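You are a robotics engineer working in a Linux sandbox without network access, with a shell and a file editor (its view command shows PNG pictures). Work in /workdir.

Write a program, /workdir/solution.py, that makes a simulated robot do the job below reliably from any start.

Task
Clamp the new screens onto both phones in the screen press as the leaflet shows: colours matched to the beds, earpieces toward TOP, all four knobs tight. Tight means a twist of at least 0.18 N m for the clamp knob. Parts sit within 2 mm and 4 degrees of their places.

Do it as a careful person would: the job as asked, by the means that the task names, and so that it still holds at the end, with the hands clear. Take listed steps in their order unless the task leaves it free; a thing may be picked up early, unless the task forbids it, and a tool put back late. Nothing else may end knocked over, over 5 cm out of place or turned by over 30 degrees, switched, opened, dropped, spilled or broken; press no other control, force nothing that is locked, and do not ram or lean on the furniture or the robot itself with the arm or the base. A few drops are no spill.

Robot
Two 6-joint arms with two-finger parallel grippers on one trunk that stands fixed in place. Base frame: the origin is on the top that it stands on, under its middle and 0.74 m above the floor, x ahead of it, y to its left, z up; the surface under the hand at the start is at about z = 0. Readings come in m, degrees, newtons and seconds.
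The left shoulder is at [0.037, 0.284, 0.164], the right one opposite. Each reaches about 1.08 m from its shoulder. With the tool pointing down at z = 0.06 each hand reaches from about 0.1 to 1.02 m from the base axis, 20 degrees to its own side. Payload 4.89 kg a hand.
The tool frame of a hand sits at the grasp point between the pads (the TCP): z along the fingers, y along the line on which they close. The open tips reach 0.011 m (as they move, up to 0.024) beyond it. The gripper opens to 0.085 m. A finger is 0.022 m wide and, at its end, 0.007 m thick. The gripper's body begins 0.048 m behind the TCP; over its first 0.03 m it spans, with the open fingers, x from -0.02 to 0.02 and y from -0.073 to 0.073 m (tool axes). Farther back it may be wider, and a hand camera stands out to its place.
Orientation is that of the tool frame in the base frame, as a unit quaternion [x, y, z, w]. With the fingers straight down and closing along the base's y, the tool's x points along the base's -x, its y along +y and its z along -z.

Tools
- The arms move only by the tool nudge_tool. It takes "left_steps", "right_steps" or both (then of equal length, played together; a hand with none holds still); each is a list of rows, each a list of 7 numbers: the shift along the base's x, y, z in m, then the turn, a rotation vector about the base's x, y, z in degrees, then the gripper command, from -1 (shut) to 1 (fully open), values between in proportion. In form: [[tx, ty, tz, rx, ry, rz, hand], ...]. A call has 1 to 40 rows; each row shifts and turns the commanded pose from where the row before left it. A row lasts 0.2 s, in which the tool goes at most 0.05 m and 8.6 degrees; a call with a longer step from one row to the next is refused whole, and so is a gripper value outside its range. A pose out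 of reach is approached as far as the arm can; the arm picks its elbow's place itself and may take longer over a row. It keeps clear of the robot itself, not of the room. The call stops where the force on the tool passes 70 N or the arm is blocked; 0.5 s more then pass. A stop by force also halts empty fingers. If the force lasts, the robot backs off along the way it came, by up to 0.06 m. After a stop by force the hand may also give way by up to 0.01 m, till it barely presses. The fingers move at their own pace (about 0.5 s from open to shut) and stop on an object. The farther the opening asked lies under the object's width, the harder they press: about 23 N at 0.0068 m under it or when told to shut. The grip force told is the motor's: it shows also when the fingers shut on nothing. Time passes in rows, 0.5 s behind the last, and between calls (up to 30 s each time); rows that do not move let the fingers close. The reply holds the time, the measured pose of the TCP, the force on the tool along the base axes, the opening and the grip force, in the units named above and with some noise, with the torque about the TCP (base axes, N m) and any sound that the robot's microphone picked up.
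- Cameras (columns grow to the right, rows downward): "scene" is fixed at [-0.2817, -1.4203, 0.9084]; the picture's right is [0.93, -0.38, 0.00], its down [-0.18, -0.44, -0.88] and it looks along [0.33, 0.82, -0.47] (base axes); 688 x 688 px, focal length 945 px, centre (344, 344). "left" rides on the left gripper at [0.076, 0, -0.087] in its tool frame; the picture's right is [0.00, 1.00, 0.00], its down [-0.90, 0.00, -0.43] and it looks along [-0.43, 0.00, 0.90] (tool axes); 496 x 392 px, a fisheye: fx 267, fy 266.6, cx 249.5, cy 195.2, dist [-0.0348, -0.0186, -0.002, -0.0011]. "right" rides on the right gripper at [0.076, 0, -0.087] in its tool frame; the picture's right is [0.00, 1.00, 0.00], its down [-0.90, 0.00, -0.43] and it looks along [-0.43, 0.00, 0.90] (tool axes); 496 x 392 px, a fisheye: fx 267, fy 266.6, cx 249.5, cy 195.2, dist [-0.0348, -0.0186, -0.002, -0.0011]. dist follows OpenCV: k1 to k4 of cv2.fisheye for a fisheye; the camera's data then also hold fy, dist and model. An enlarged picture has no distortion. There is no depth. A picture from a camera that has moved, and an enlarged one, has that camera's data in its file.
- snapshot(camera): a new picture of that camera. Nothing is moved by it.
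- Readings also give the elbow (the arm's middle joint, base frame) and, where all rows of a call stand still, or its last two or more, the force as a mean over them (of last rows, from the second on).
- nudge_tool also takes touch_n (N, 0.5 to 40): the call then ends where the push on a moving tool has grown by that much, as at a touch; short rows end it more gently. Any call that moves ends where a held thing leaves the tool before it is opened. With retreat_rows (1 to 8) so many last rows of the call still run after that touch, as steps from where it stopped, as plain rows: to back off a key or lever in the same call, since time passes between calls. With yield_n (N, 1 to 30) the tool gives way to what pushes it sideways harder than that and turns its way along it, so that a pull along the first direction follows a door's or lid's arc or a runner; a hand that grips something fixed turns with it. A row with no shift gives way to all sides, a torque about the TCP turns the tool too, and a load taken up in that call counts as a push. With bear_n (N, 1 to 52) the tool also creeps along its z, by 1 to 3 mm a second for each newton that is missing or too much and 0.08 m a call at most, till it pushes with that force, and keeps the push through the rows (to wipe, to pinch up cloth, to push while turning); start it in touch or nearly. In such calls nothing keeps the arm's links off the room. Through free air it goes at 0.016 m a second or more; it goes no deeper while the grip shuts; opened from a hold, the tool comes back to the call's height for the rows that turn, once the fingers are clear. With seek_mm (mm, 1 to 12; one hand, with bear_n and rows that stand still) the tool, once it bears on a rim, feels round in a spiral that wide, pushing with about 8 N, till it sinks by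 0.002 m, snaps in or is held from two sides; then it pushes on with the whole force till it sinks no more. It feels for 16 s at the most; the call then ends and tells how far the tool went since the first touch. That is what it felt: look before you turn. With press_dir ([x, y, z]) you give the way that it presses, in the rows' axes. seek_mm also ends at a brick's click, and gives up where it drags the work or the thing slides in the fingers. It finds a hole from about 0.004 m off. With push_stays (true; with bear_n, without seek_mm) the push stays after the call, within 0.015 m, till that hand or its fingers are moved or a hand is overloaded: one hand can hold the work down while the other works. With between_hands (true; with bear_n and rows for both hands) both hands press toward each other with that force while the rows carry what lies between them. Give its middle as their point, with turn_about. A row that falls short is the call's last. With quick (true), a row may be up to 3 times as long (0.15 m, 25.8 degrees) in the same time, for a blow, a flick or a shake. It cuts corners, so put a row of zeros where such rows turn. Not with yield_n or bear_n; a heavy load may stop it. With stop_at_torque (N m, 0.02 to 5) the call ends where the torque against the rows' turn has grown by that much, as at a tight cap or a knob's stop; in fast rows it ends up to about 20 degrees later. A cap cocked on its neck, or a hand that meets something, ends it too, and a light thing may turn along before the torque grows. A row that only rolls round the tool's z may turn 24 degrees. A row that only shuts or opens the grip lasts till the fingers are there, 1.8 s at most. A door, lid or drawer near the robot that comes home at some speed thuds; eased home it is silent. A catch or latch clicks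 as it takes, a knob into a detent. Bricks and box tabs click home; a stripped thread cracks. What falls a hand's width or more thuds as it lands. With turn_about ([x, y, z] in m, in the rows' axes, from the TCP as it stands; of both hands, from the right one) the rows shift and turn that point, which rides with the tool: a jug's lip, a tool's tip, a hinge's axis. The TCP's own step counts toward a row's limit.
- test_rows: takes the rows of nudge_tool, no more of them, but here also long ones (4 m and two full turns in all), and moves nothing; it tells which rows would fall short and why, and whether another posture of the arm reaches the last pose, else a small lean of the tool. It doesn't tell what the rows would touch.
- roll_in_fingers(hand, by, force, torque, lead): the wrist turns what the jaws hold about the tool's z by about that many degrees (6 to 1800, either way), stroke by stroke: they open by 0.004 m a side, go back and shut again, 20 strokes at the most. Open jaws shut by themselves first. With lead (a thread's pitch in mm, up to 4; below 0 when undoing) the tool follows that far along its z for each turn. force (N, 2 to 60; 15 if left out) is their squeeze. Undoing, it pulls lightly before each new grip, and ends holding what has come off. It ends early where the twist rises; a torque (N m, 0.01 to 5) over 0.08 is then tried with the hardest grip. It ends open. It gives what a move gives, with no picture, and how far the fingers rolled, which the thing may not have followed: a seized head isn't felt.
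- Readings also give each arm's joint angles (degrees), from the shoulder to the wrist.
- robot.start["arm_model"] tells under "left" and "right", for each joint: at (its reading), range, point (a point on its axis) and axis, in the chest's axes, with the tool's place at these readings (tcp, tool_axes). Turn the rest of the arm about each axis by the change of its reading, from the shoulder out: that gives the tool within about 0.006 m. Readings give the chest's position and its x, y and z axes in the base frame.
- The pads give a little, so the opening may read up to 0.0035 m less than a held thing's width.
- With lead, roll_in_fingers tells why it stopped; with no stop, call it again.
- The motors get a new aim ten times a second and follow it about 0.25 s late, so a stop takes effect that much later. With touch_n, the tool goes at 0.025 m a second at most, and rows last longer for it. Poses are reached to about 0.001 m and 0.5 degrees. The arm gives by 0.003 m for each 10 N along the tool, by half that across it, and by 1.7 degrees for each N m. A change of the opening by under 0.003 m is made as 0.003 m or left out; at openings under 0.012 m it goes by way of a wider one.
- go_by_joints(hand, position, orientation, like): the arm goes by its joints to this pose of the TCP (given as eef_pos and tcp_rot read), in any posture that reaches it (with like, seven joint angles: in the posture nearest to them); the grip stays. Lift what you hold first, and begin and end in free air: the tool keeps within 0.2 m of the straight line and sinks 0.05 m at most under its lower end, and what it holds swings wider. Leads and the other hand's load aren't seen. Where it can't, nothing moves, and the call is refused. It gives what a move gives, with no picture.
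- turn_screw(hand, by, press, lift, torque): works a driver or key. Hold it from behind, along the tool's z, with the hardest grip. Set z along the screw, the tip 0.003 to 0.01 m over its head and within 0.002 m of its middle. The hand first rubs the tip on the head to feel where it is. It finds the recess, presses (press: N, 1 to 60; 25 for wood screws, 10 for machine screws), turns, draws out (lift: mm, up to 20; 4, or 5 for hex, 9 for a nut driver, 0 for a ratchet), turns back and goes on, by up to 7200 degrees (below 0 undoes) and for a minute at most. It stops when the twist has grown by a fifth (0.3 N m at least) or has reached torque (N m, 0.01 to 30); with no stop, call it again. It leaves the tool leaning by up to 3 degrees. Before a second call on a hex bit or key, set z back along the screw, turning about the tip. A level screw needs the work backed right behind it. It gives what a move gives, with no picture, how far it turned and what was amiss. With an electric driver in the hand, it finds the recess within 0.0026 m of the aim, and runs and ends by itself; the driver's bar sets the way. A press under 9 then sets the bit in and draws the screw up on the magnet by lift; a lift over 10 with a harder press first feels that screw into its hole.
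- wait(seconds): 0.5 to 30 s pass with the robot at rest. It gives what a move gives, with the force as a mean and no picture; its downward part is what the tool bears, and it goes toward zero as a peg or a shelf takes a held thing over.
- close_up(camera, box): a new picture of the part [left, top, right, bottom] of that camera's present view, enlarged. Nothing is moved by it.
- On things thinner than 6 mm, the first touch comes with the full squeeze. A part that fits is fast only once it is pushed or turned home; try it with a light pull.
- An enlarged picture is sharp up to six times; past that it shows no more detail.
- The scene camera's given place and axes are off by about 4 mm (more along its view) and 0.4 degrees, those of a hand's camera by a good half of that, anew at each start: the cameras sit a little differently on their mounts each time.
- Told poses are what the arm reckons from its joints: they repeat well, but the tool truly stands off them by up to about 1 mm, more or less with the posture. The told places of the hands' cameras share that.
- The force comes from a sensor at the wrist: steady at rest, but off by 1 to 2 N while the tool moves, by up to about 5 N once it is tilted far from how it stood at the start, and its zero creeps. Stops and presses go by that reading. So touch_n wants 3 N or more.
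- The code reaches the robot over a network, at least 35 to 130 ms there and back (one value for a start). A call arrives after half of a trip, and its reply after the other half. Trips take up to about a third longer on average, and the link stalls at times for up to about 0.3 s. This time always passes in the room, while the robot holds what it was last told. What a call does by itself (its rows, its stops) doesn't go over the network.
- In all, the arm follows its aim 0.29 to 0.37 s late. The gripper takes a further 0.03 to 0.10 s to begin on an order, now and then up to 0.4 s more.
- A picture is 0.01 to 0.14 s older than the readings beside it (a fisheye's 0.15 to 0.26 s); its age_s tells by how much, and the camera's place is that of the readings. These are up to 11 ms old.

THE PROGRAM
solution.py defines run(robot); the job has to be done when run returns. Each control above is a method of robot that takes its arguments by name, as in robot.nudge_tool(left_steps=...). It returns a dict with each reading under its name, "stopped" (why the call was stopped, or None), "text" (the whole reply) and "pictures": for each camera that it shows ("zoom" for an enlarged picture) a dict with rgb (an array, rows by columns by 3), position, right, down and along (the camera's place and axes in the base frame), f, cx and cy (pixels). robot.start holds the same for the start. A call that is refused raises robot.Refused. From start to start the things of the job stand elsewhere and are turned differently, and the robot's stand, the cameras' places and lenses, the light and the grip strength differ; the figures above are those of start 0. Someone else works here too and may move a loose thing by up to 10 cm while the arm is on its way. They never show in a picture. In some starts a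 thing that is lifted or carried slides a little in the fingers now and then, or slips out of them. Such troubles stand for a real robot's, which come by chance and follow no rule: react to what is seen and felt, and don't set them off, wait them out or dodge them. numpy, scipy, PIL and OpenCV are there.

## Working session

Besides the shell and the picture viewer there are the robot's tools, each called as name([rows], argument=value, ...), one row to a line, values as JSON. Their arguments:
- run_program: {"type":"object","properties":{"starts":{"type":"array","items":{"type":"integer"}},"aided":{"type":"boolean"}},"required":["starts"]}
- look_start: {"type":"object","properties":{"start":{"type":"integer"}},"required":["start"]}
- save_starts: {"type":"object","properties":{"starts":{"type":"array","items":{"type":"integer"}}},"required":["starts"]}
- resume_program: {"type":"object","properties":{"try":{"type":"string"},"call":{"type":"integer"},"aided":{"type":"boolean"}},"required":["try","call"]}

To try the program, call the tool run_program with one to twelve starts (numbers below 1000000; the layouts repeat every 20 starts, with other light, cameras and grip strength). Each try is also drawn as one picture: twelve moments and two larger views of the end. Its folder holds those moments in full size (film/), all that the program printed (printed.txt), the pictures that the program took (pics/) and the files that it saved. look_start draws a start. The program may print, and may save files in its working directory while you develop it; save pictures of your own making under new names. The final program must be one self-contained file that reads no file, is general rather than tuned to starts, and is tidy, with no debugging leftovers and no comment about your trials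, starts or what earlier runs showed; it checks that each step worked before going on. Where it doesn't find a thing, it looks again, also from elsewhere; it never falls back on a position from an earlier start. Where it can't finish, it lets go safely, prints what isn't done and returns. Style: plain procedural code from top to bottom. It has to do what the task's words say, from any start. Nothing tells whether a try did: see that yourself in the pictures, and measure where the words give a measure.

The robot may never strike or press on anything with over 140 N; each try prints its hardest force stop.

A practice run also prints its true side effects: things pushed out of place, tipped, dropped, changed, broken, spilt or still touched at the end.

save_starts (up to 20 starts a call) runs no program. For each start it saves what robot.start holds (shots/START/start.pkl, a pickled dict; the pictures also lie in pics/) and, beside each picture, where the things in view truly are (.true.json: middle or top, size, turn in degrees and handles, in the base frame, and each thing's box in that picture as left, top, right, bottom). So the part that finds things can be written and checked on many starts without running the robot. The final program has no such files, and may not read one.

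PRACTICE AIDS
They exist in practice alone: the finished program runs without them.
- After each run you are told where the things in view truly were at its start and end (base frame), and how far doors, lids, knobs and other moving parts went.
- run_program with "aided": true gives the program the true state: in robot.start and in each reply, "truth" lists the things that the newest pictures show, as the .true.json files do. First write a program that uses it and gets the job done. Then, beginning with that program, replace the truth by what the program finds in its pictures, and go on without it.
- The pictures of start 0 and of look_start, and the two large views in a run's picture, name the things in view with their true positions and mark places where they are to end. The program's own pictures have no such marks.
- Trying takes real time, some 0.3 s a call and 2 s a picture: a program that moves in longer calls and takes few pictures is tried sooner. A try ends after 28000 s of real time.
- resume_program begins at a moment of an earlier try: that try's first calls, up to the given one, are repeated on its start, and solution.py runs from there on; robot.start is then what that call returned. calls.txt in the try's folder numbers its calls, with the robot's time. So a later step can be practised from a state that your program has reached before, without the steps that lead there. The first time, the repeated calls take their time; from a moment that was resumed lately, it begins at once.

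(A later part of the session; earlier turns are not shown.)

View /workdir/pics/barm.png

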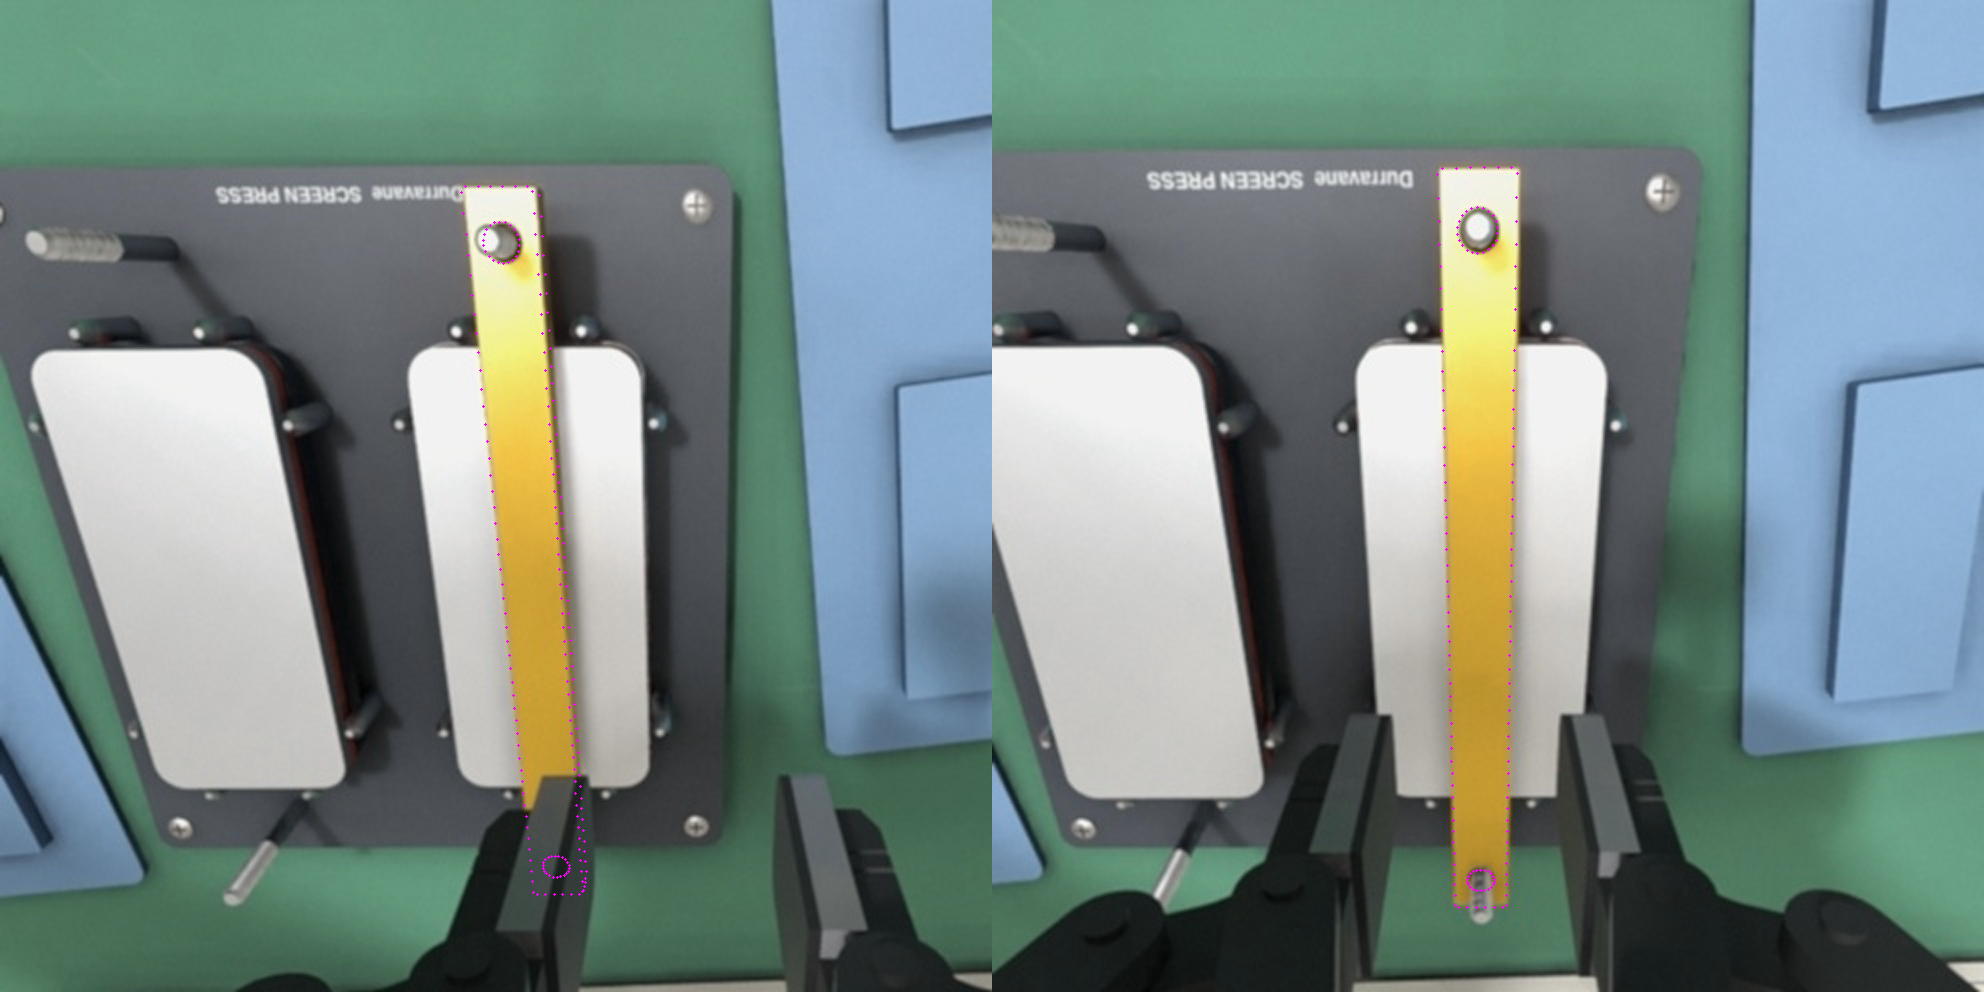

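```bash
cd /workdir && cat > solution.py <<'EOF'
def run(robot):
    r = robot.nudge_tool(left_steps=[[0,0,0,0,0,0,-1]]*6, right_steps=[[0,0,0,0,0,0,-1]]*6)
    r = robot.wait(seconds=1)
    open('g.txt','w').write(f"{r['left_grip_force']} {r['right_grip_force']}\n")
EOF
```

```text
(no output)
```

run_program(starts=[0,1,2,3,4,5,6,7,8,123,126,132], aided=true)

```text
start 0: the program ran to its end; ended at 4 s after 2 calls; force stops 0; side effects: none; picture: runs/024_start0/film.png
truly, at the start (base frame, m): white phone body middle [0.212, 0.332, 0.015], turned -94.0 degrees; white phone screen middle [0.219, 0.42, 0.012], turned -94.0 degrees; rubber pad middle [0.368, 0.321, 0.013], turned -94.0 degrees; pressure plate middle [0.374, 0.409, 0.014], turned -94.0 degrees; clamp bar middle [0.396, 0.247, 0.005], turned 91.0 degrees; black phone body middle [0.272, -0.048, 0.015], turned -89.0 degrees; black phone screen middle [0.273, -0.136, 0.012], turned -89.0 degrees; rubber pad middle [0.428, -0.047, 0.013], turned -89.0 degrees; pressure plate middle [0.429, -0.135, 0.014], turned -89.0 degrees; clamp bar middle [0.385, -0.395, 0.005], turned -95.0 degrees; clamp knob middle [0.276, 0.567, 0.01], turned 129.0 degrees; clamp knob middle [0.431, 0.551, 0.01], turned 156.0 degrees; clamp knob middle [0.422, -0.258, 0.01], turned -114.0 degrees; clamp knob middle [0.358, -0.316, 0.01], turned -109.0 degrees; press leaflet middle [0.63, 0.08, 0.133], turned -91.0 degrees; ribbed screen rest middle [0.293, 0.371, 0.006], turned -94.0 degrees
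truly, at the end (base frame, m): white phone body middle [0.212, 0.332, 0.015], turned -94.0 degrees; white phone screen middle [0.219, 0.42, 0.012], turned -94.0 degrees; rubber pad middle [0.368, 0.321, 0.013], turned -94.0 degrees; pressure plate middle [0.374, 0.409, 0.014], turned -94.0 degrees; clamp bar middle [0.396, 0.247, 0.005], turned 91.0 degrees; black phone body middle [0.272, -0.048, 0.015], turned -89.0 degrees; black phone screen middle [0.273, -0.136, 0.012], turned -89.0 degrees; rubber pad middle [0.428, -0.047, 0.013], turned -89.0 degrees; pressure plate middle [0.429, -0.135, 0.014], turned -89.0 degrees; clamp bar middle [0.385, -0.395, 0.005], turned -95.0 degrees; clamp knob middle [0.276, 0.567, 0.01], turned 129.0 degrees; clamp knob middle [0.431, 0.551, 0.01], turned 156.0 degrees; clamp knob middle [0.422, -0.258, 0.01], turned -114.0 degrees; clamp knob middle [0.358, -0.316, 0.01], turned -109.0 degrees; press leaflet middle [0.63, 0.08, 0.133], turned -91.0 degrees; ribbed screen rest middle [0.293, 0.371, 0.006], turned -94.0 degrees

start 1: the program ran to its end; ended at 4 s after 2 calls; force stops 0; side effects: none; picture: runs/024_start1/film.png
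truly, at the start (base frame, m): white phone body middle [0.209, 0.283, 0.015], turned -83.0 degrees; white phone screen middle [0.198, 0.37, 0.012], turned -83.0 degrees; rubber pad middle [0.364, 0.303, 0.013], turned -83.0 degrees; pressure plate middle [0.352, 0.391, 0.014], turned -83.0 degrees; clamp bar middle [0.236, 0.556, 0.005], turned -152.0 degrees; black phone body middle [0.271, -0.047, 0.015], turned -84.0 degrees; black phone screen middle [0.281, -0.135, 0.012], turned -84.0 degrees; rubber pad middle [0.426, -0.03, 0.013], turned -84.0 degrees; pressure plate middle [0.436, -0.117, 0.014], turned -84.0 degrees; clamp bar middle [0.539, -0.34, 0.005], turned -46.0 degrees; clamp knob middle [0.32, 0.578, 0.01], turned -170.0 degrees; clamp knob middle [0.486, 0.459, 0.01], turned -92.0 degrees; clamp knob middle [0.23, -0.235, 0.01], turned -95.0 degrees; clamp knob middle [0.402, -0.372, 0.01], turned 55.0 degrees; press leaflet middle [0.639, 0.177, 0.133], turned -88.0 degrees; ribbed screen rest middle [0.281, 0.337, 0.006], turned -83.0 degrees
truly, at the end (base frame, m): white phone body middle [0.209, 0.283, 0.015], turned -83.0 degrees; white phone screen middle [0.198, 0.37, 0.012], turned -83.0 degrees; rubber pad middle [0.364, 0.303, 0.013], turned -83.0 degrees; pressure plate middle [0.352, 0.391, 0.014], turned -83.0 degrees; clamp bar middle [0.236, 0.556, 0.005], turned -152.0 degrees; black phone body middle [0.271, -0.047, 0.015], turned -84.0 degrees; black phone screen middle [0.281, -0.135, 0.012], turned -84.0 degrees; rubber pad middle [0.426, -0.03, 0.013], turned -84.0 degrees; pressure plate middle [0.436, -0.117, 0.014], turned -84.0 degrees; clamp bar middle [0.539, -0.34, 0.005], turned -46.0 degrees; clamp knob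 middle [0.32, 0.578, 0.01], turned -170.0 degrees; clamp knob middle [0.486, 0.459, 0.01], turned -92.0 degrees; clamp knob middle [0.23, -0.235, 0.01], turned -95.0 degrees; clamp knob middle [0.402, -0.372, 0.01], turned 55.0 degrees; press leaflet middle [0.639, 0.177, 0.133], turned -88.0 degrees; ribbed screen rest middle [0.281, 0.337, 0.006], turned -83.0 degrees

start 2: the program ran to its end; ended at 4 s after 2 calls; force stops 0; side effects: none; picture: runs/024_start2/film.png
truly, at the start (base frame, m): white phone body middle [0.211, 0.199, 0.015], turned -96.0 degrees; white phone screen middle [0.22, 0.287, 0.012], turned -96.0 degrees; rubber pad middle [0.366, 0.184, 0.013], turned -96.0 degrees; pressure plate middle [0.375, 0.271, 0.014], turned -96.0 degrees; clamp bar middle [0.4, 0.415, 0.005], turned -72.0 degrees; black phone body middle [0.24, -0.117, 0.015], turned -91.0 degrees; black phone screen middle [0.239, -0.205, 0.012], turned -91.0 degrees; rubber pad middle [0.396, -0.12, 0.013], turned -91.0 degrees; pressure plate middle [0.395, -0.208, 0.014], turned -91.0 degrees; clamp bar middle [0.609, -0.269, 0.005], turned 81.0 degrees; clamp knob middle [0.317, 0.52, 0.01], turned -155.0 degrees; clamp knob middle [0.247, 0.38, 0.01], turned -165.0 degrees; clamp knob middle [0.266, -0.323, 0.01], turned 111.0 degrees; clamp knob middle [0.335, -0.415, 0.01], turned -174.0 degrees; press leaflet middle [0.6, 0.02, 0.133], turned -92.0 degrees; ribbed screen rest middle [0.293, 0.235, 0.006], turned -96.0 degrees
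truly, at the end (base frame, m): white phone body middle [0.211, 0.199, 0.015], turned -96.0 degrees; white phone screen middle [0.22, 0.287, 0.012], turned -96.0 degrees; rubber pad middle [0.366, 0.184, 0.013], turned -96.0 degrees; pressure plate middle [0.375, 0.271, 0.014], turned -96.0 degrees; clamp bar middle [0.4, 0.415, 0.005], turned -72.0 degrees; black phone body middle [0.24, -0.117, 0.015], turned -91.0 degrees; black phone screen middle [0.239, -0.205, 0.012], turned -91.0 degrees; rubber pad middle [0.396, -0.12, 0.013], turned -91.0 degrees; pressure plate middle [0.395, -0.208, 0.014], turned -91.0 degrees; clamp bar middle [0.609, -0.269, 0.005], turned 81.0 degrees; clamp knob middle [0.317, 0.52, 0.01], turned -155.0 degrees; clamp knob middle [0.247, 0.38, 0.01], turned -165.0 degrees; clamp knob middle [0.266, -0.323, 0.01], turned 111.0 degrees; clamp knob middle [0.335, -0.415, 0.01], turned -174.0 degrees; press leaflet middle [0.6, 0.02, 0.133], turned -92.0 degrees; ribbed screen rest middle [0.293, 0.235, 0.006], turned -96.0 degrees

start 3: the program ran to its end; ended at 4 s after 2 calls; force stops 0; side effects: none; picture: runs/024_start3/film.png
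truly, at the start (base frame, m): white phone body middle [0.177, 0.155, 0.015], turned -98.0 degrees; white phone screen middle [0.19, 0.242, 0.012], turned -98.0 degrees; rubber pad middle [0.332, 0.133, 0.013], turned -98.0 degrees; pressure plate middle [0.344, 0.22, 0.014], turned -98.0 degrees; clamp bar middle [0.484, 0.367, 0.005], turned -18.0 degrees; black phone body middle [0.096, -0.172, 0.015], turned -100.0 degrees; black phone screen middle [0.08, -0.258, 0.012], turned -100.0 degrees; rubber pad middle [0.25, -0.2, 0.013], turned -100.0 degrees; pressure plate middle [0.234, -0.287, 0.014], turned -100.0 degrees; clamp bar middle [0.283, -0.462, 0.005], turned 3.0 degrees; clamp knob middle [0.354, 0.379, 0.01], turned 54.0 degrees; clamp knob middle [0.285, 0.494, 0.01], turned -151.0 degrees; clamp knob middle [0.224, -0.421, 0.01], turned -172.0 degrees; clamp knob middle [0.386, -0.359, 0.01], turned -64.0 degrees; press leaflet middle [0.545, 0.001, 0.133], turned -91.0 degrees; red phone middle [0.296, -0.73, 0.029], turned -90.0 degrees
truly, at the end (base frame, m): white phone body middle [0.177, 0.155, 0.015], turned -98.0 degrees; white phone screen middle [0.19, 0.242, 0.012], turned -98.0 degrees; rubber pad middle [0.332, 0.133, 0.013], turned -98.0 degrees; pressure plate middle [0.344, 0.22, 0.014], turned -98.0 degrees; clamp bar middle [0.484, 0.367, 0.005], turned -18.0 degrees; black phone body middle [0.096, -0.172, 0.015], turned -100.0 degrees; black phone screen middle [0.08, -0.258, 0.012], turned -100.0 degrees; rubber pad middle [0.25, -0.2, 0.013], turned -100.0 degrees; pressure plate middle [0.234, -0.287, 0.014], turned -100.0 degrees; clamp bar middle [0.283, -0.462, 0.005], turned 3.0 degrees; clamp knob middle [0.354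, 0.379, 0.01], turned 54.0 degrees; clamp knob middle [0.285, 0.494, 0.01], turned -151.0 degrees; clamp knob middle [0.224, -0.421, 0.01], turned -172.0 degrees; clamp knob middle [0.386, -0.359, 0.01], turned -64.0 degrees; press leaflet middle [0.545, 0.001, 0.133], turned -91.0 degrees; red phone middle [0.296, -0.73, 0.029], turned -90.0 degrees

start 4: the program ran to its end; ended at 4 s after 2 calls; force stops 0; side effects: none; picture: runs/024_start4/film.png
truly, at the start (base frame, m): white phone body middle [0.231, 0.241, 0.015], turned -84.0 degrees; white phone screen middle [0.221, 0.329, 0.012], turned -84.0 degrees; rubber pad middle [0.386, 0.259, 0.013], turned -84.0 degrees; pressure plate middle [0.376, 0.346, 0.014], turned -84.0 degrees; clamp bar middle [0.487, 0.472, 0.005], turned -178.0 degrees; black phone body middle [0.202, -0.087, 0.015], turned -85.0 degrees; black phone screen middle [0.209, -0.174, 0.012], turned -85.0 degrees; rubber pad middle [0.357, -0.074, 0.013], turned -85.0 degrees; pressure plate middle [0.364, -0.162, 0.014], turned -85.0 degrees; clamp bar middle [0.211, -0.311, 0.005], turned -101.0 degrees; clamp knob middle [0.335, 0.517, 0.01], turned -148.0 degrees; clamp knob middle [0.232, 0.439, 0.01], turned -17.0 degrees; clamp knob middle [0.502, -0.266, 0.01], turned 157.0 degrees; clamp knob middle [0.528, -0.357, 0.01], turned 125.0 degrees; press leaflet middle [0.591, 0.11, 0.133], turned -88.0 degrees; ribbed screen rest middle [0.303, 0.294, 0.006], turned -84.0 degrees
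truly, at the end (base frame, m): white phone body middle [0.231, 0.241, 0.015], turned -84.0 degrees; white phone screen middle [0.221, 0.329, 0.012], turned -84.0 degrees; rubber pad middle [0.386, 0.259, 0.013], turned -84.0 degrees; pressure plate middle [0.376, 0.346, 0.014], turned -84.0 degrees; clamp bar middle [0.487, 0.472, 0.005], turned -178.0 degrees; black phone body middle [0.202, -0.087, 0.015], turned -85.0 degrees; black phone screen middle [0.209, -0.174, 0.012], turned -85.0 degrees; rubber pad middle [0.357, -0.074, 0.013], turned -85.0 degrees; pressure plate middle [0.364, -0.162, 0.014], turned -85.0 degrees; clamp bar middle [0.211, -0.311, 0.005], turned -101.0 degrees; clamp knob middle [0.335, 0.517, 0.01], turned -148.0 degrees; clamp knob middle [0.232, 0.439, 0.01], turned -17.0 degrees; clamp knob middle [0.502, -0.266, 0.01], turned 157.0 degrees; clamp knob middle [0.528, -0.357, 0.01], turned 125.0 degrees; press leaflet middle [0.591, 0.11, 0.133], turned -88.0 degrees; ribbed screen rest middle [0.303, 0.294, 0.006], turned -84.0 degrees

start 5: the program ran to its end; ended at 4 s after 2 calls; force stops 0; side effects: none; picture: runs/024_start5/film.png
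truly, at the start (base frame, m): white phone body middle [0.235, 0.238, 0.015], turned -78.0 degrees; white phone screen middle [0.217, 0.324, 0.012], turned -78.0 degrees; rubber pad middle [0.388, 0.269, 0.013], turned -78.0 degrees; pressure plate middle [0.37, 0.356, 0.014], turned -78.0 degrees; clamp bar middle [0.389, 0.448, 0.005], turned -85.0 degrees; black phone body middle [0.237, -0.074, 0.015], turned -88.0 degrees; black phone screen middle [0.24, -0.162, 0.012], turned -88.0 degrees; rubber pad middle [0.393, -0.069, 0.013], turned -88.0 degrees; pressure plate middle [0.396, -0.157, 0.014], turned -88.0 degrees; clamp bar middle [0.467, -0.401, 0.005], turned 159.0 degrees; clamp knob middle [0.233, 0.474, 0.01], turned -107.0 degrees; clamp knob middle [0.464, 0.592, 0.01], turned 91.0 degrees; clamp knob middle [0.296, -0.276, 0.01], turned 41.0 degrees; clamp knob middle [0.355, -0.402, 0.01], turned 144.0 degrees; press leaflet middle [0.592, 0.096, 0.133], turned -89.0 degrees; ribbed screen rest middle [0.303, 0.297, 0.006], turned -78.0 degrees
truly, at the end (base frame, m): white phone body middle [0.235, 0.238, 0.015], turned -78.0 degrees; white phone screen middle [0.217, 0.324, 0.012], turned -78.0 degrees; rubber pad middle [0.388, 0.269, 0.013], turned -78.0 degrees; pressure plate middle [0.37, 0.356, 0.014], turned -78.0 degrees; clamp bar middle [0.389, 0.448, 0.005], turned -85.0 degrees; black phone body middle [0.237, -0.074, 0.015], turned -88.0 degrees; black phone screen middle [0.24, -0.162, 0.012], turned -88.0 degrees; rubber pad middle [0.393, -0.069, 0.013], turned -88.0 degrees; pressure plate middle [0.396, -0.157, 0.014], turned -88.0 degrees; clamp bar middle [0.467, -0.401, 0.005], turned 159.0 degrees; clamp knob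 middle [0.233, 0.474, 0.01], turned -107.0 degrees; clamp knob middle [0.464, 0.592, 0.01], turned 91.0 degrees; clamp knob middle [0.296, -0.276, 0.01], turned 41.0 degrees; clamp knob middle [0.355, -0.402, 0.01], turned 144.0 degrees; press leaflet middle [0.592, 0.096, 0.133], turned -89.0 degrees; ribbed screen rest middle [0.303, 0.297, 0.006], turned -78.0 degrees

start 6: the program ran to its end; ended at 4 s after 2 calls; force stops 0; side effects: none; picture: runs/024_start6/film.png
truly, at the start (base frame, m): white phone body middle [0.274, 0.284, 0.015], turned -82.0 degrees; white phone screen middle [0.262, 0.371, 0.012], turned -82.0 degrees; rubber pad middle [0.429, 0.306, 0.013], turned -82.0 degrees; pressure plate middle [0.416, 0.393, 0.014], turned -82.0 degrees; clamp bar middle [0.185, 0.517, 0.005], turned -88.0 degrees; black phone body middle [0.24, -0.042, 0.015], turned -94.0 degrees; black phone screen middle [0.233, -0.129, 0.012], turned -94.0 degrees; rubber pad middle [0.395, -0.053, 0.013], turned -94.0 degrees; pressure plate middle [0.389, -0.141, 0.014], turned -94.0 degrees; clamp bar middle [0.381, -0.249, 0.005], turned -90.0 degrees; clamp knob middle [0.351, 0.61, 0.01], turned -153.0 degrees; clamp knob middle [0.464, 0.513, 0.01], turned 125.0 degrees; clamp knob middle [0.337, -0.357, 0.01], turned -26.0 degrees; clamp knob middle [0.175, -0.259, 0.01], turned -74.0 degrees; press leaflet middle [0.651, 0.212, 0.133], turned -90.0 degrees; ribbed screen rest middle [0.345, 0.338, 0.006], turned -82.0 degrees
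truly, at the end (base frame, m): white phone body middle [0.274, 0.284, 0.015], turned -82.0 degrees; white phone screen middle [0.262, 0.371, 0.012], turned -82.0 degrees; rubber pad middle [0.429, 0.306, 0.013], turned -82.0 degrees; pressure plate middle [0.416, 0.393, 0.014], turned -82.0 degrees; clamp bar middle [0.185, 0.517, 0.005], turned -88.0 degrees; black phone body middle [0.24, -0.042, 0.015], turned -94.0 degrees; black phone screen middle [0.233, -0.129, 0.012], turned -94.0 degrees; rubber pad middle [0.395, -0.053, 0.013], turned -94.0 degrees; pressure plate middle [0.389, -0.141, 0.014], turned -94.0 degrees; clamp bar middle [0.381, -0.249, 0.005], turned -90.0 degrees; clamp knob middle [0.351, 0.61, 0.01], turned -153.0 degrees; clamp knob middle [0.464, 0.513, 0.01], turned 125.0 degrees; clamp knob middle [0.337, -0.357, 0.01], turned -26.0 degrees; clamp knob middle [0.175, -0.259, 0.01], turned -74.0 degrees; press leaflet middle [0.651, 0.212, 0.133], turned -90.0 degrees; ribbed screen rest middle [0.345, 0.338, 0.006], turned -82.0 degrees

start 7: the program ran to its end; ended at 4 s after 2 calls; force stops 0; side effects: none; picture: runs/024_start7/film.png
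truly, at the start (base frame, m): white phone body middle [0.165, 0.223, 0.015], turned -93.0 degrees; white phone screen middle [0.17, 0.311, 0.012], turned -93.0 degrees; rubber pad middle [0.32, 0.215, 0.013], turned -93.0 degrees; pressure plate middle [0.325, 0.302, 0.014], turned -93.0 degrees; clamp bar middle [0.462, 0.421, 0.005], turned -91.0 degrees; black phone body middle [0.276, -0.117, 0.015], turned -92.0 degrees; black phone screen middle [0.274, -0.205, 0.012], turned -92.0 degrees; rubber pad middle [0.432, -0.121, 0.013], turned -92.0 degrees; pressure plate middle [0.43, -0.209, 0.014], turned -92.0 degrees; clamp bar middle [0.483, -0.367, 0.005], turned -124.0 degrees; clamp knob middle [0.398, 0.544, 0.01], turned -2.0 degrees; clamp knob middle [0.232, 0.397, 0.01], turned -151.0 degrees; clamp knob middle [0.346, -0.368, 0.01], turned -128.0 degrees; press leaflet middle [0.636, 0.057, 0.133], turned -89.0 degrees; red phone middle [0.396, -0.68, 0.029], turned -90.0 degrees; ribbed screen rest middle [0.245, 0.263, 0.006], turned -93.0 degrees
truly, at the end (base frame, m): white phone body middle [0.165, 0.223, 0.015], turned -93.0 degrees; white phone screen middle [0.17, 0.311, 0.012], turned -93.0 degrees; rubber pad middle [0.32, 0.215, 0.013], turned -93.0 degrees; pressure plate middle [0.325, 0.302, 0.014], turned -93.0 degrees; clamp bar middle [0.462, 0.421, 0.005], turned -91.0 degrees; black phone body middle [0.276, -0.117, 0.015], turned -92.0 degrees; black phone screen middle [0.274, -0.205, 0.012], turned -92.0 degrees; rubber pad middle [0.432, -0.121, 0.013], turned -92.0 degrees; pressure plate middle [0.43, -0.209, 0.014], turned -92.0 degrees; clamp bar middle [0.483, -0.367, 0.005], turned -124.0 degrees; clamp knob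 middle [0.398, 0.544, 0.01], turned -2.0 degrees; clamp knob middle [0.232, 0.397, 0.01], turned -151.0 degrees; clamp knob middle [0.346, -0.368, 0.01], turned -128.0 degrees; press leaflet middle [0.636, 0.057, 0.133], turned -89.0 degrees; red phone middle [0.396, -0.68, 0.029], turned -90.0 degrees; ribbed screen rest middle [0.245, 0.263, 0.006], turned -93.0 degrees

start 8: the program ran to its end; ended at 4 s after 2 calls; force stops 0; side effects: none; picture: runs/024_start8/film.png
truly, at the start (base frame, m): white phone body middle [0.23, 0.3, 0.015], turned -96.0 degrees; white phone screen middle [0.239, 0.387, 0.012], turned -96.0 degrees; rubber pad middle [0.385, 0.284, 0.013], turned -96.0 degrees; pressure plate middle [0.394, 0.372, 0.014], turned -96.0 degrees; clamp bar middle [0.475, 0.496, 0.005], turned -101.0 degrees; black phone body middle [0.3, -0.046, 0.015], turned -90.0 degrees; black phone screen middle [0.3, -0.134, 0.012], turned -90.0 degrees; rubber pad middle [0.456, -0.046, 0.013], turned -90.0 degrees; pressure plate middle [0.456, -0.134, 0.014], turned -90.0 degrees; clamp bar middle [0.333, -0.307, 0.005], turned 87.0 degrees; clamp knob middle [0.28, 0.609, 0.01], turned 104.0 degrees; clamp knob middle [0.259, 0.525, 0.01], turned 85.0 degrees; clamp knob middle [0.367, -0.229, 0.01], turned 172.0 degrees; clamp knob middle [0.609, -0.241, 0.01], turned -24.0 degrees; ribbed screen rest middle [0.378, -0.09, 0.006], turned -90.0 degrees; red phone middle [0.396, -0.58, 0.029], turned -90.0 degrees
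truly, at the end (base frame, m): white phone body middle [0.23, 0.3, 0.015], turned -96.0 degrees; white phone screen middle [0.239, 0.387, 0.012], turned -96.0 degrees; rubber pad middle [0.385, 0.284, 0.013], turned -96.0 degrees; pressure plate middle [0.394, 0.372, 0.014], turned -96.0 degrees; clamp bar middle [0.475, 0.496, 0.005], turned -101.0 degrees; black phone body middle [0.3, -0.046, 0.015], turned -90.0 degrees; black phone screen middle [0.3, -0.134, 0.012], turned -90.0 degrees; rubber pad middle [0.456, -0.046, 0.013], turned -90.0 degrees; pressure plate middle [0.456, -0.134, 0.014], turned -90.0 degrees; clamp bar middle [0.333, -0.307, 0.005], turned 87.0 degrees; clamp knob middle [0.28, 0.609, 0.01], turned 104.0 degrees; clamp knob middle [0.259, 0.525, 0.01], turned 85.0 degrees; clamp knob middle [0.367, -0.229, 0.01], turned 172.0 degrees; clamp knob middle [0.609, -0.241, 0.01], turned -24.0 degrees; ribbed screen rest middle [0.378, -0.09, 0.006], turned -90.0 degrees; red phone middle [0.396, -0.58, 0.029], turned -90.0 degrees

start 123: the program ran to its end; ended at 4 s after 2 calls; force stops 0; side effects: none; picture: runs/024_start123/film.png
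truly, at the start (base frame, m): white phone body middle [0.177, 0.155, 0.015], turned -98.0 degrees; white phone screen middle [0.19, 0.242, 0.012], turned -98.0 degrees; rubber pad middle [0.332, 0.133, 0.013], turned -98.0 degrees; pressure plate middle [0.344, 0.22, 0.014], turned -98.0 degrees; clamp bar middle [0.484, 0.367, 0.005], turned -18.0 degrees; black phone body middle [0.096, -0.172, 0.015], turned -100.0 degrees; black phone screen middle [0.08, -0.258, 0.012], turned -100.0 degrees; rubber pad middle [0.25, -0.2, 0.013], turned -100.0 degrees; pressure plate middle [0.234, -0.287, 0.014], turned -100.0 degrees; clamp bar middle [0.282, -0.463, 0.005], turned 3.0 degrees; clamp knob middle [0.354, 0.379, 0.01], turned 54.0 degrees; clamp knob middle [0.285, 0.494, 0.01], turned -151.0 degrees; clamp knob middle [0.224, -0.421, 0.01], turned -172.0 degrees; clamp knob middle [0.386, -0.359, 0.01], turned -64.0 degrees; press leaflet middle [0.545, 0.001, 0.133], turned -91.0 degrees; red phone middle [0.296, -0.73, 0.029], turned -90.0 degrees
truly, at the end (base frame, m): white phone body middle [0.177, 0.155, 0.015], turned -98.0 degrees; white phone screen middle [0.19, 0.242, 0.012], turned -98.0 degrees; rubber pad middle [0.332, 0.133, 0.013], turned -98.0 degrees; pressure plate middle [0.344, 0.22, 0.014], turned -98.0 degrees; clamp bar middle [0.484, 0.367, 0.005], turned -18.0 degrees; black phone body middle [0.096, -0.172, 0.015], turned -100.0 degrees; black phone screen middle [0.08, -0.258, 0.012], turned -100.0 degrees; rubber pad middle [0.25, -0.2, 0.013], turned -100.0 degrees; pressure plate middle [0.234, -0.287, 0.014], turned -100.0 degrees; clamp bar middle [0.282, -0.463, 0.005], turned 3.0 degrees; clamp knob middle [0.354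, 0.379, 0.01], turned 54.0 degrees; clamp knob middle [0.285, 0.494, 0.01], turned -151.0 degrees; clamp knob middle [0.224, -0.421, 0.01], turned -172.0 degrees; clamp knob middle [0.386, -0.359, 0.01], turned -64.0 degrees; press leaflet middle [0.545, 0.001, 0.133], turned -91.0 degrees; red phone middle [0.296, -0.73, 0.029], turned -90.0 degrees

start 126: the program ran to its end; ended at 4 s after 2 calls; force stops 0; side effects: none; picture: runs/024_start126/film.png
truly, at the start (base frame, m): white phone body middle [0.274, 0.284, 0.015], turned -82.0 degrees; white phone screen middle [0.262, 0.371, 0.012], turned -82.0 degrees; rubber pad middle [0.429, 0.306, 0.013], turned -82.0 degrees; pressure plate middle [0.417, 0.393, 0.014], turned -82.0 degrees; clamp bar middle [0.185, 0.517, 0.005], turned -88.0 degrees; black phone body middle [0.24, -0.042, 0.015], turned -94.0 degrees; black phone screen middle [0.233, -0.129, 0.012], turned -94.0 degrees; rubber pad middle [0.395, -0.053, 0.013], turned -94.0 degrees; pressure plate middle [0.389, -0.141, 0.014], turned -94.0 degrees; clamp bar middle [0.381, -0.249, 0.005], turned -90.0 degrees; clamp knob middle [0.351, 0.61, 0.01], turned -153.0 degrees; clamp knob middle [0.464, 0.513, 0.01], turned 125.0 degrees; clamp knob middle [0.337, -0.357, 0.01], turned -26.0 degrees; clamp knob middle [0.174, -0.259, 0.01], turned -74.0 degrees; press leaflet middle [0.651, 0.212, 0.133], turned -90.0 degrees; ribbed screen rest middle [0.346, 0.338, 0.006], turned -82.0 degrees
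truly, at the end (base frame, m): white phone body middle [0.274, 0.284, 0.015], turned -82.0 degrees; white phone screen middle [0.262, 0.371, 0.012], turned -82.0 degrees; rubber pad middle [0.429, 0.306, 0.013], turned -82.0 degrees; pressure plate middle [0.417, 0.393, 0.014], turned -82.0 degrees; clamp bar middle [0.185, 0.517, 0.005], turned -88.0 degrees; black phone body middle [0.24, -0.042, 0.015], turned -94.0 degrees; black phone screen middle [0.233, -0.129, 0.012], turned -94.0 degrees; rubber pad middle [0.395, -0.053, 0.013], turned -94.0 degrees; pressure plate middle [0.389, -0.141, 0.014], turned -94.0 degrees; clamp bar middle [0.381, -0.249, 0.005], turned -90.0 degrees; clamp knob middle [0.351, 0.61, 0.01], turned -153.0 degrees; clamp knob middle [0.464, 0.513, 0.01], turned 125.0 degrees; clamp knob middle [0.337, -0.357, 0.01], turned -26.0 degrees; clamp knob middle [0.174, -0.259, 0.01], turned -74.0 degrees; press leaflet middle [0.651, 0.212, 0.133], turned -90.0 degrees; ribbed screen rest middle [0.346, 0.338, 0.006], turned -82.0 degrees

start 132: the program ran to its end; ended at 4 s after 2 calls; force stops 0; side effects: none; picture: runs/024_start132/film.png
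truly, at the start (base frame, m): white phone body middle [0.133, 0.197, 0.015], turned -82.0 degrees; white phone screen middle [0.121, 0.284, 0.012], turned -82.0 degrees; rubber pad middle [0.288, 0.219, 0.013], turned -82.0 degrees; pressure plate middle [0.275, 0.306, 0.014], turned -82.0 degrees; clamp bar middle [0.256, 0.526, 0.005], turned -152.0 degrees; black phone body middle [0.127, -0.142, 0.015], turned -84.0 degrees; black phone screen middle [0.136, -0.23, 0.012], turned -84.0 degrees; rubber pad middle [0.282, -0.126, 0.013], turned -84.0 degrees; pressure plate middle [0.291, -0.214, 0.014], turned -84.0 degrees; clamp bar middle [0.219, -0.469, 0.005], turned 99.0 degrees; clamp knob middle [0.473, 0.409, 0.01], turned 153.0 degrees; clamp knob middle [0.145, 0.516, 0.01], turned 10.0 degrees; clamp knob middle [0.406, -0.249, 0.01], turned -57.0 degrees; clamp knob middle [-0.001, -0.251, 0.01], turned -157.0 degrees; press leaflet middle [0.491, 0.027, 0.133], turned -92.0 degrees; ribbed screen rest middle [0.209, -0.178, 0.006], turned -84.0 degrees
truly, at the end (base frame, m): white phone body middle [0.133, 0.197, 0.015], turned -82.0 degrees; white phone screen middle [0.121, 0.284, 0.012], turned -82.0 degrees; rubber pad middle [0.288, 0.219, 0.013], turned -82.0 degrees; pressure plate middle [0.275, 0.306, 0.014], turned -82.0 degrees; clamp bar middle [0.256, 0.526, 0.005], turned -152.0 degrees; black phone body middle [0.127, -0.142, 0.015], turned -84.0 degrees; black phone screen middle [0.136, -0.23, 0.012], turned -84.0 degrees; rubber pad middle [0.282, -0.126, 0.013], turned -84.0 degrees; pressure plate middle [0.291, -0.214, 0.014], turned -84.0 degrees; clamp bar middle [0.219, -0.469, 0.005], turned 99.0 degrees; clamp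 knob middle [0.473, 0.409, 0.01], turned 153.0 degrees; clamp knob middle [0.145, 0.516, 0.01], turned 10.0 degrees; clamp knob middle [0.406, -0.249, 0.01], turned -57.0 degrees; clamp knob middle [-0.001, -0.251, 0.01], turned -157.0 degrees; press leaflet middle [0.491, 0.027, 0.133], turned -92.0 degrees; ribbed screen rest middle [0.209, -0.178, 0.006], turned -84.0 degrees
```

```bash
cd /workdir && for d in runs/024_*; do echo -n "$d $(cat $d/g.txt); "; done
```

```text
runs/024_start0 18.2 18.1; runs/024_start1 17.6 17.5; runs/024_start123 17.5 16.2; runs/024_start126 29.2 29.0; runs/024_start132 23.3 23.2; runs/024_start2 16.5 16.4; runs/024_start3 29.6 29.9; runs/024_start4 26.5 26.7; runs/024_start5 20.2 19.8; runs/024_start6 18.8 20.1; runs/024_start7 30.0 30.3; runs/024_start8 31.2 32.0; 
```

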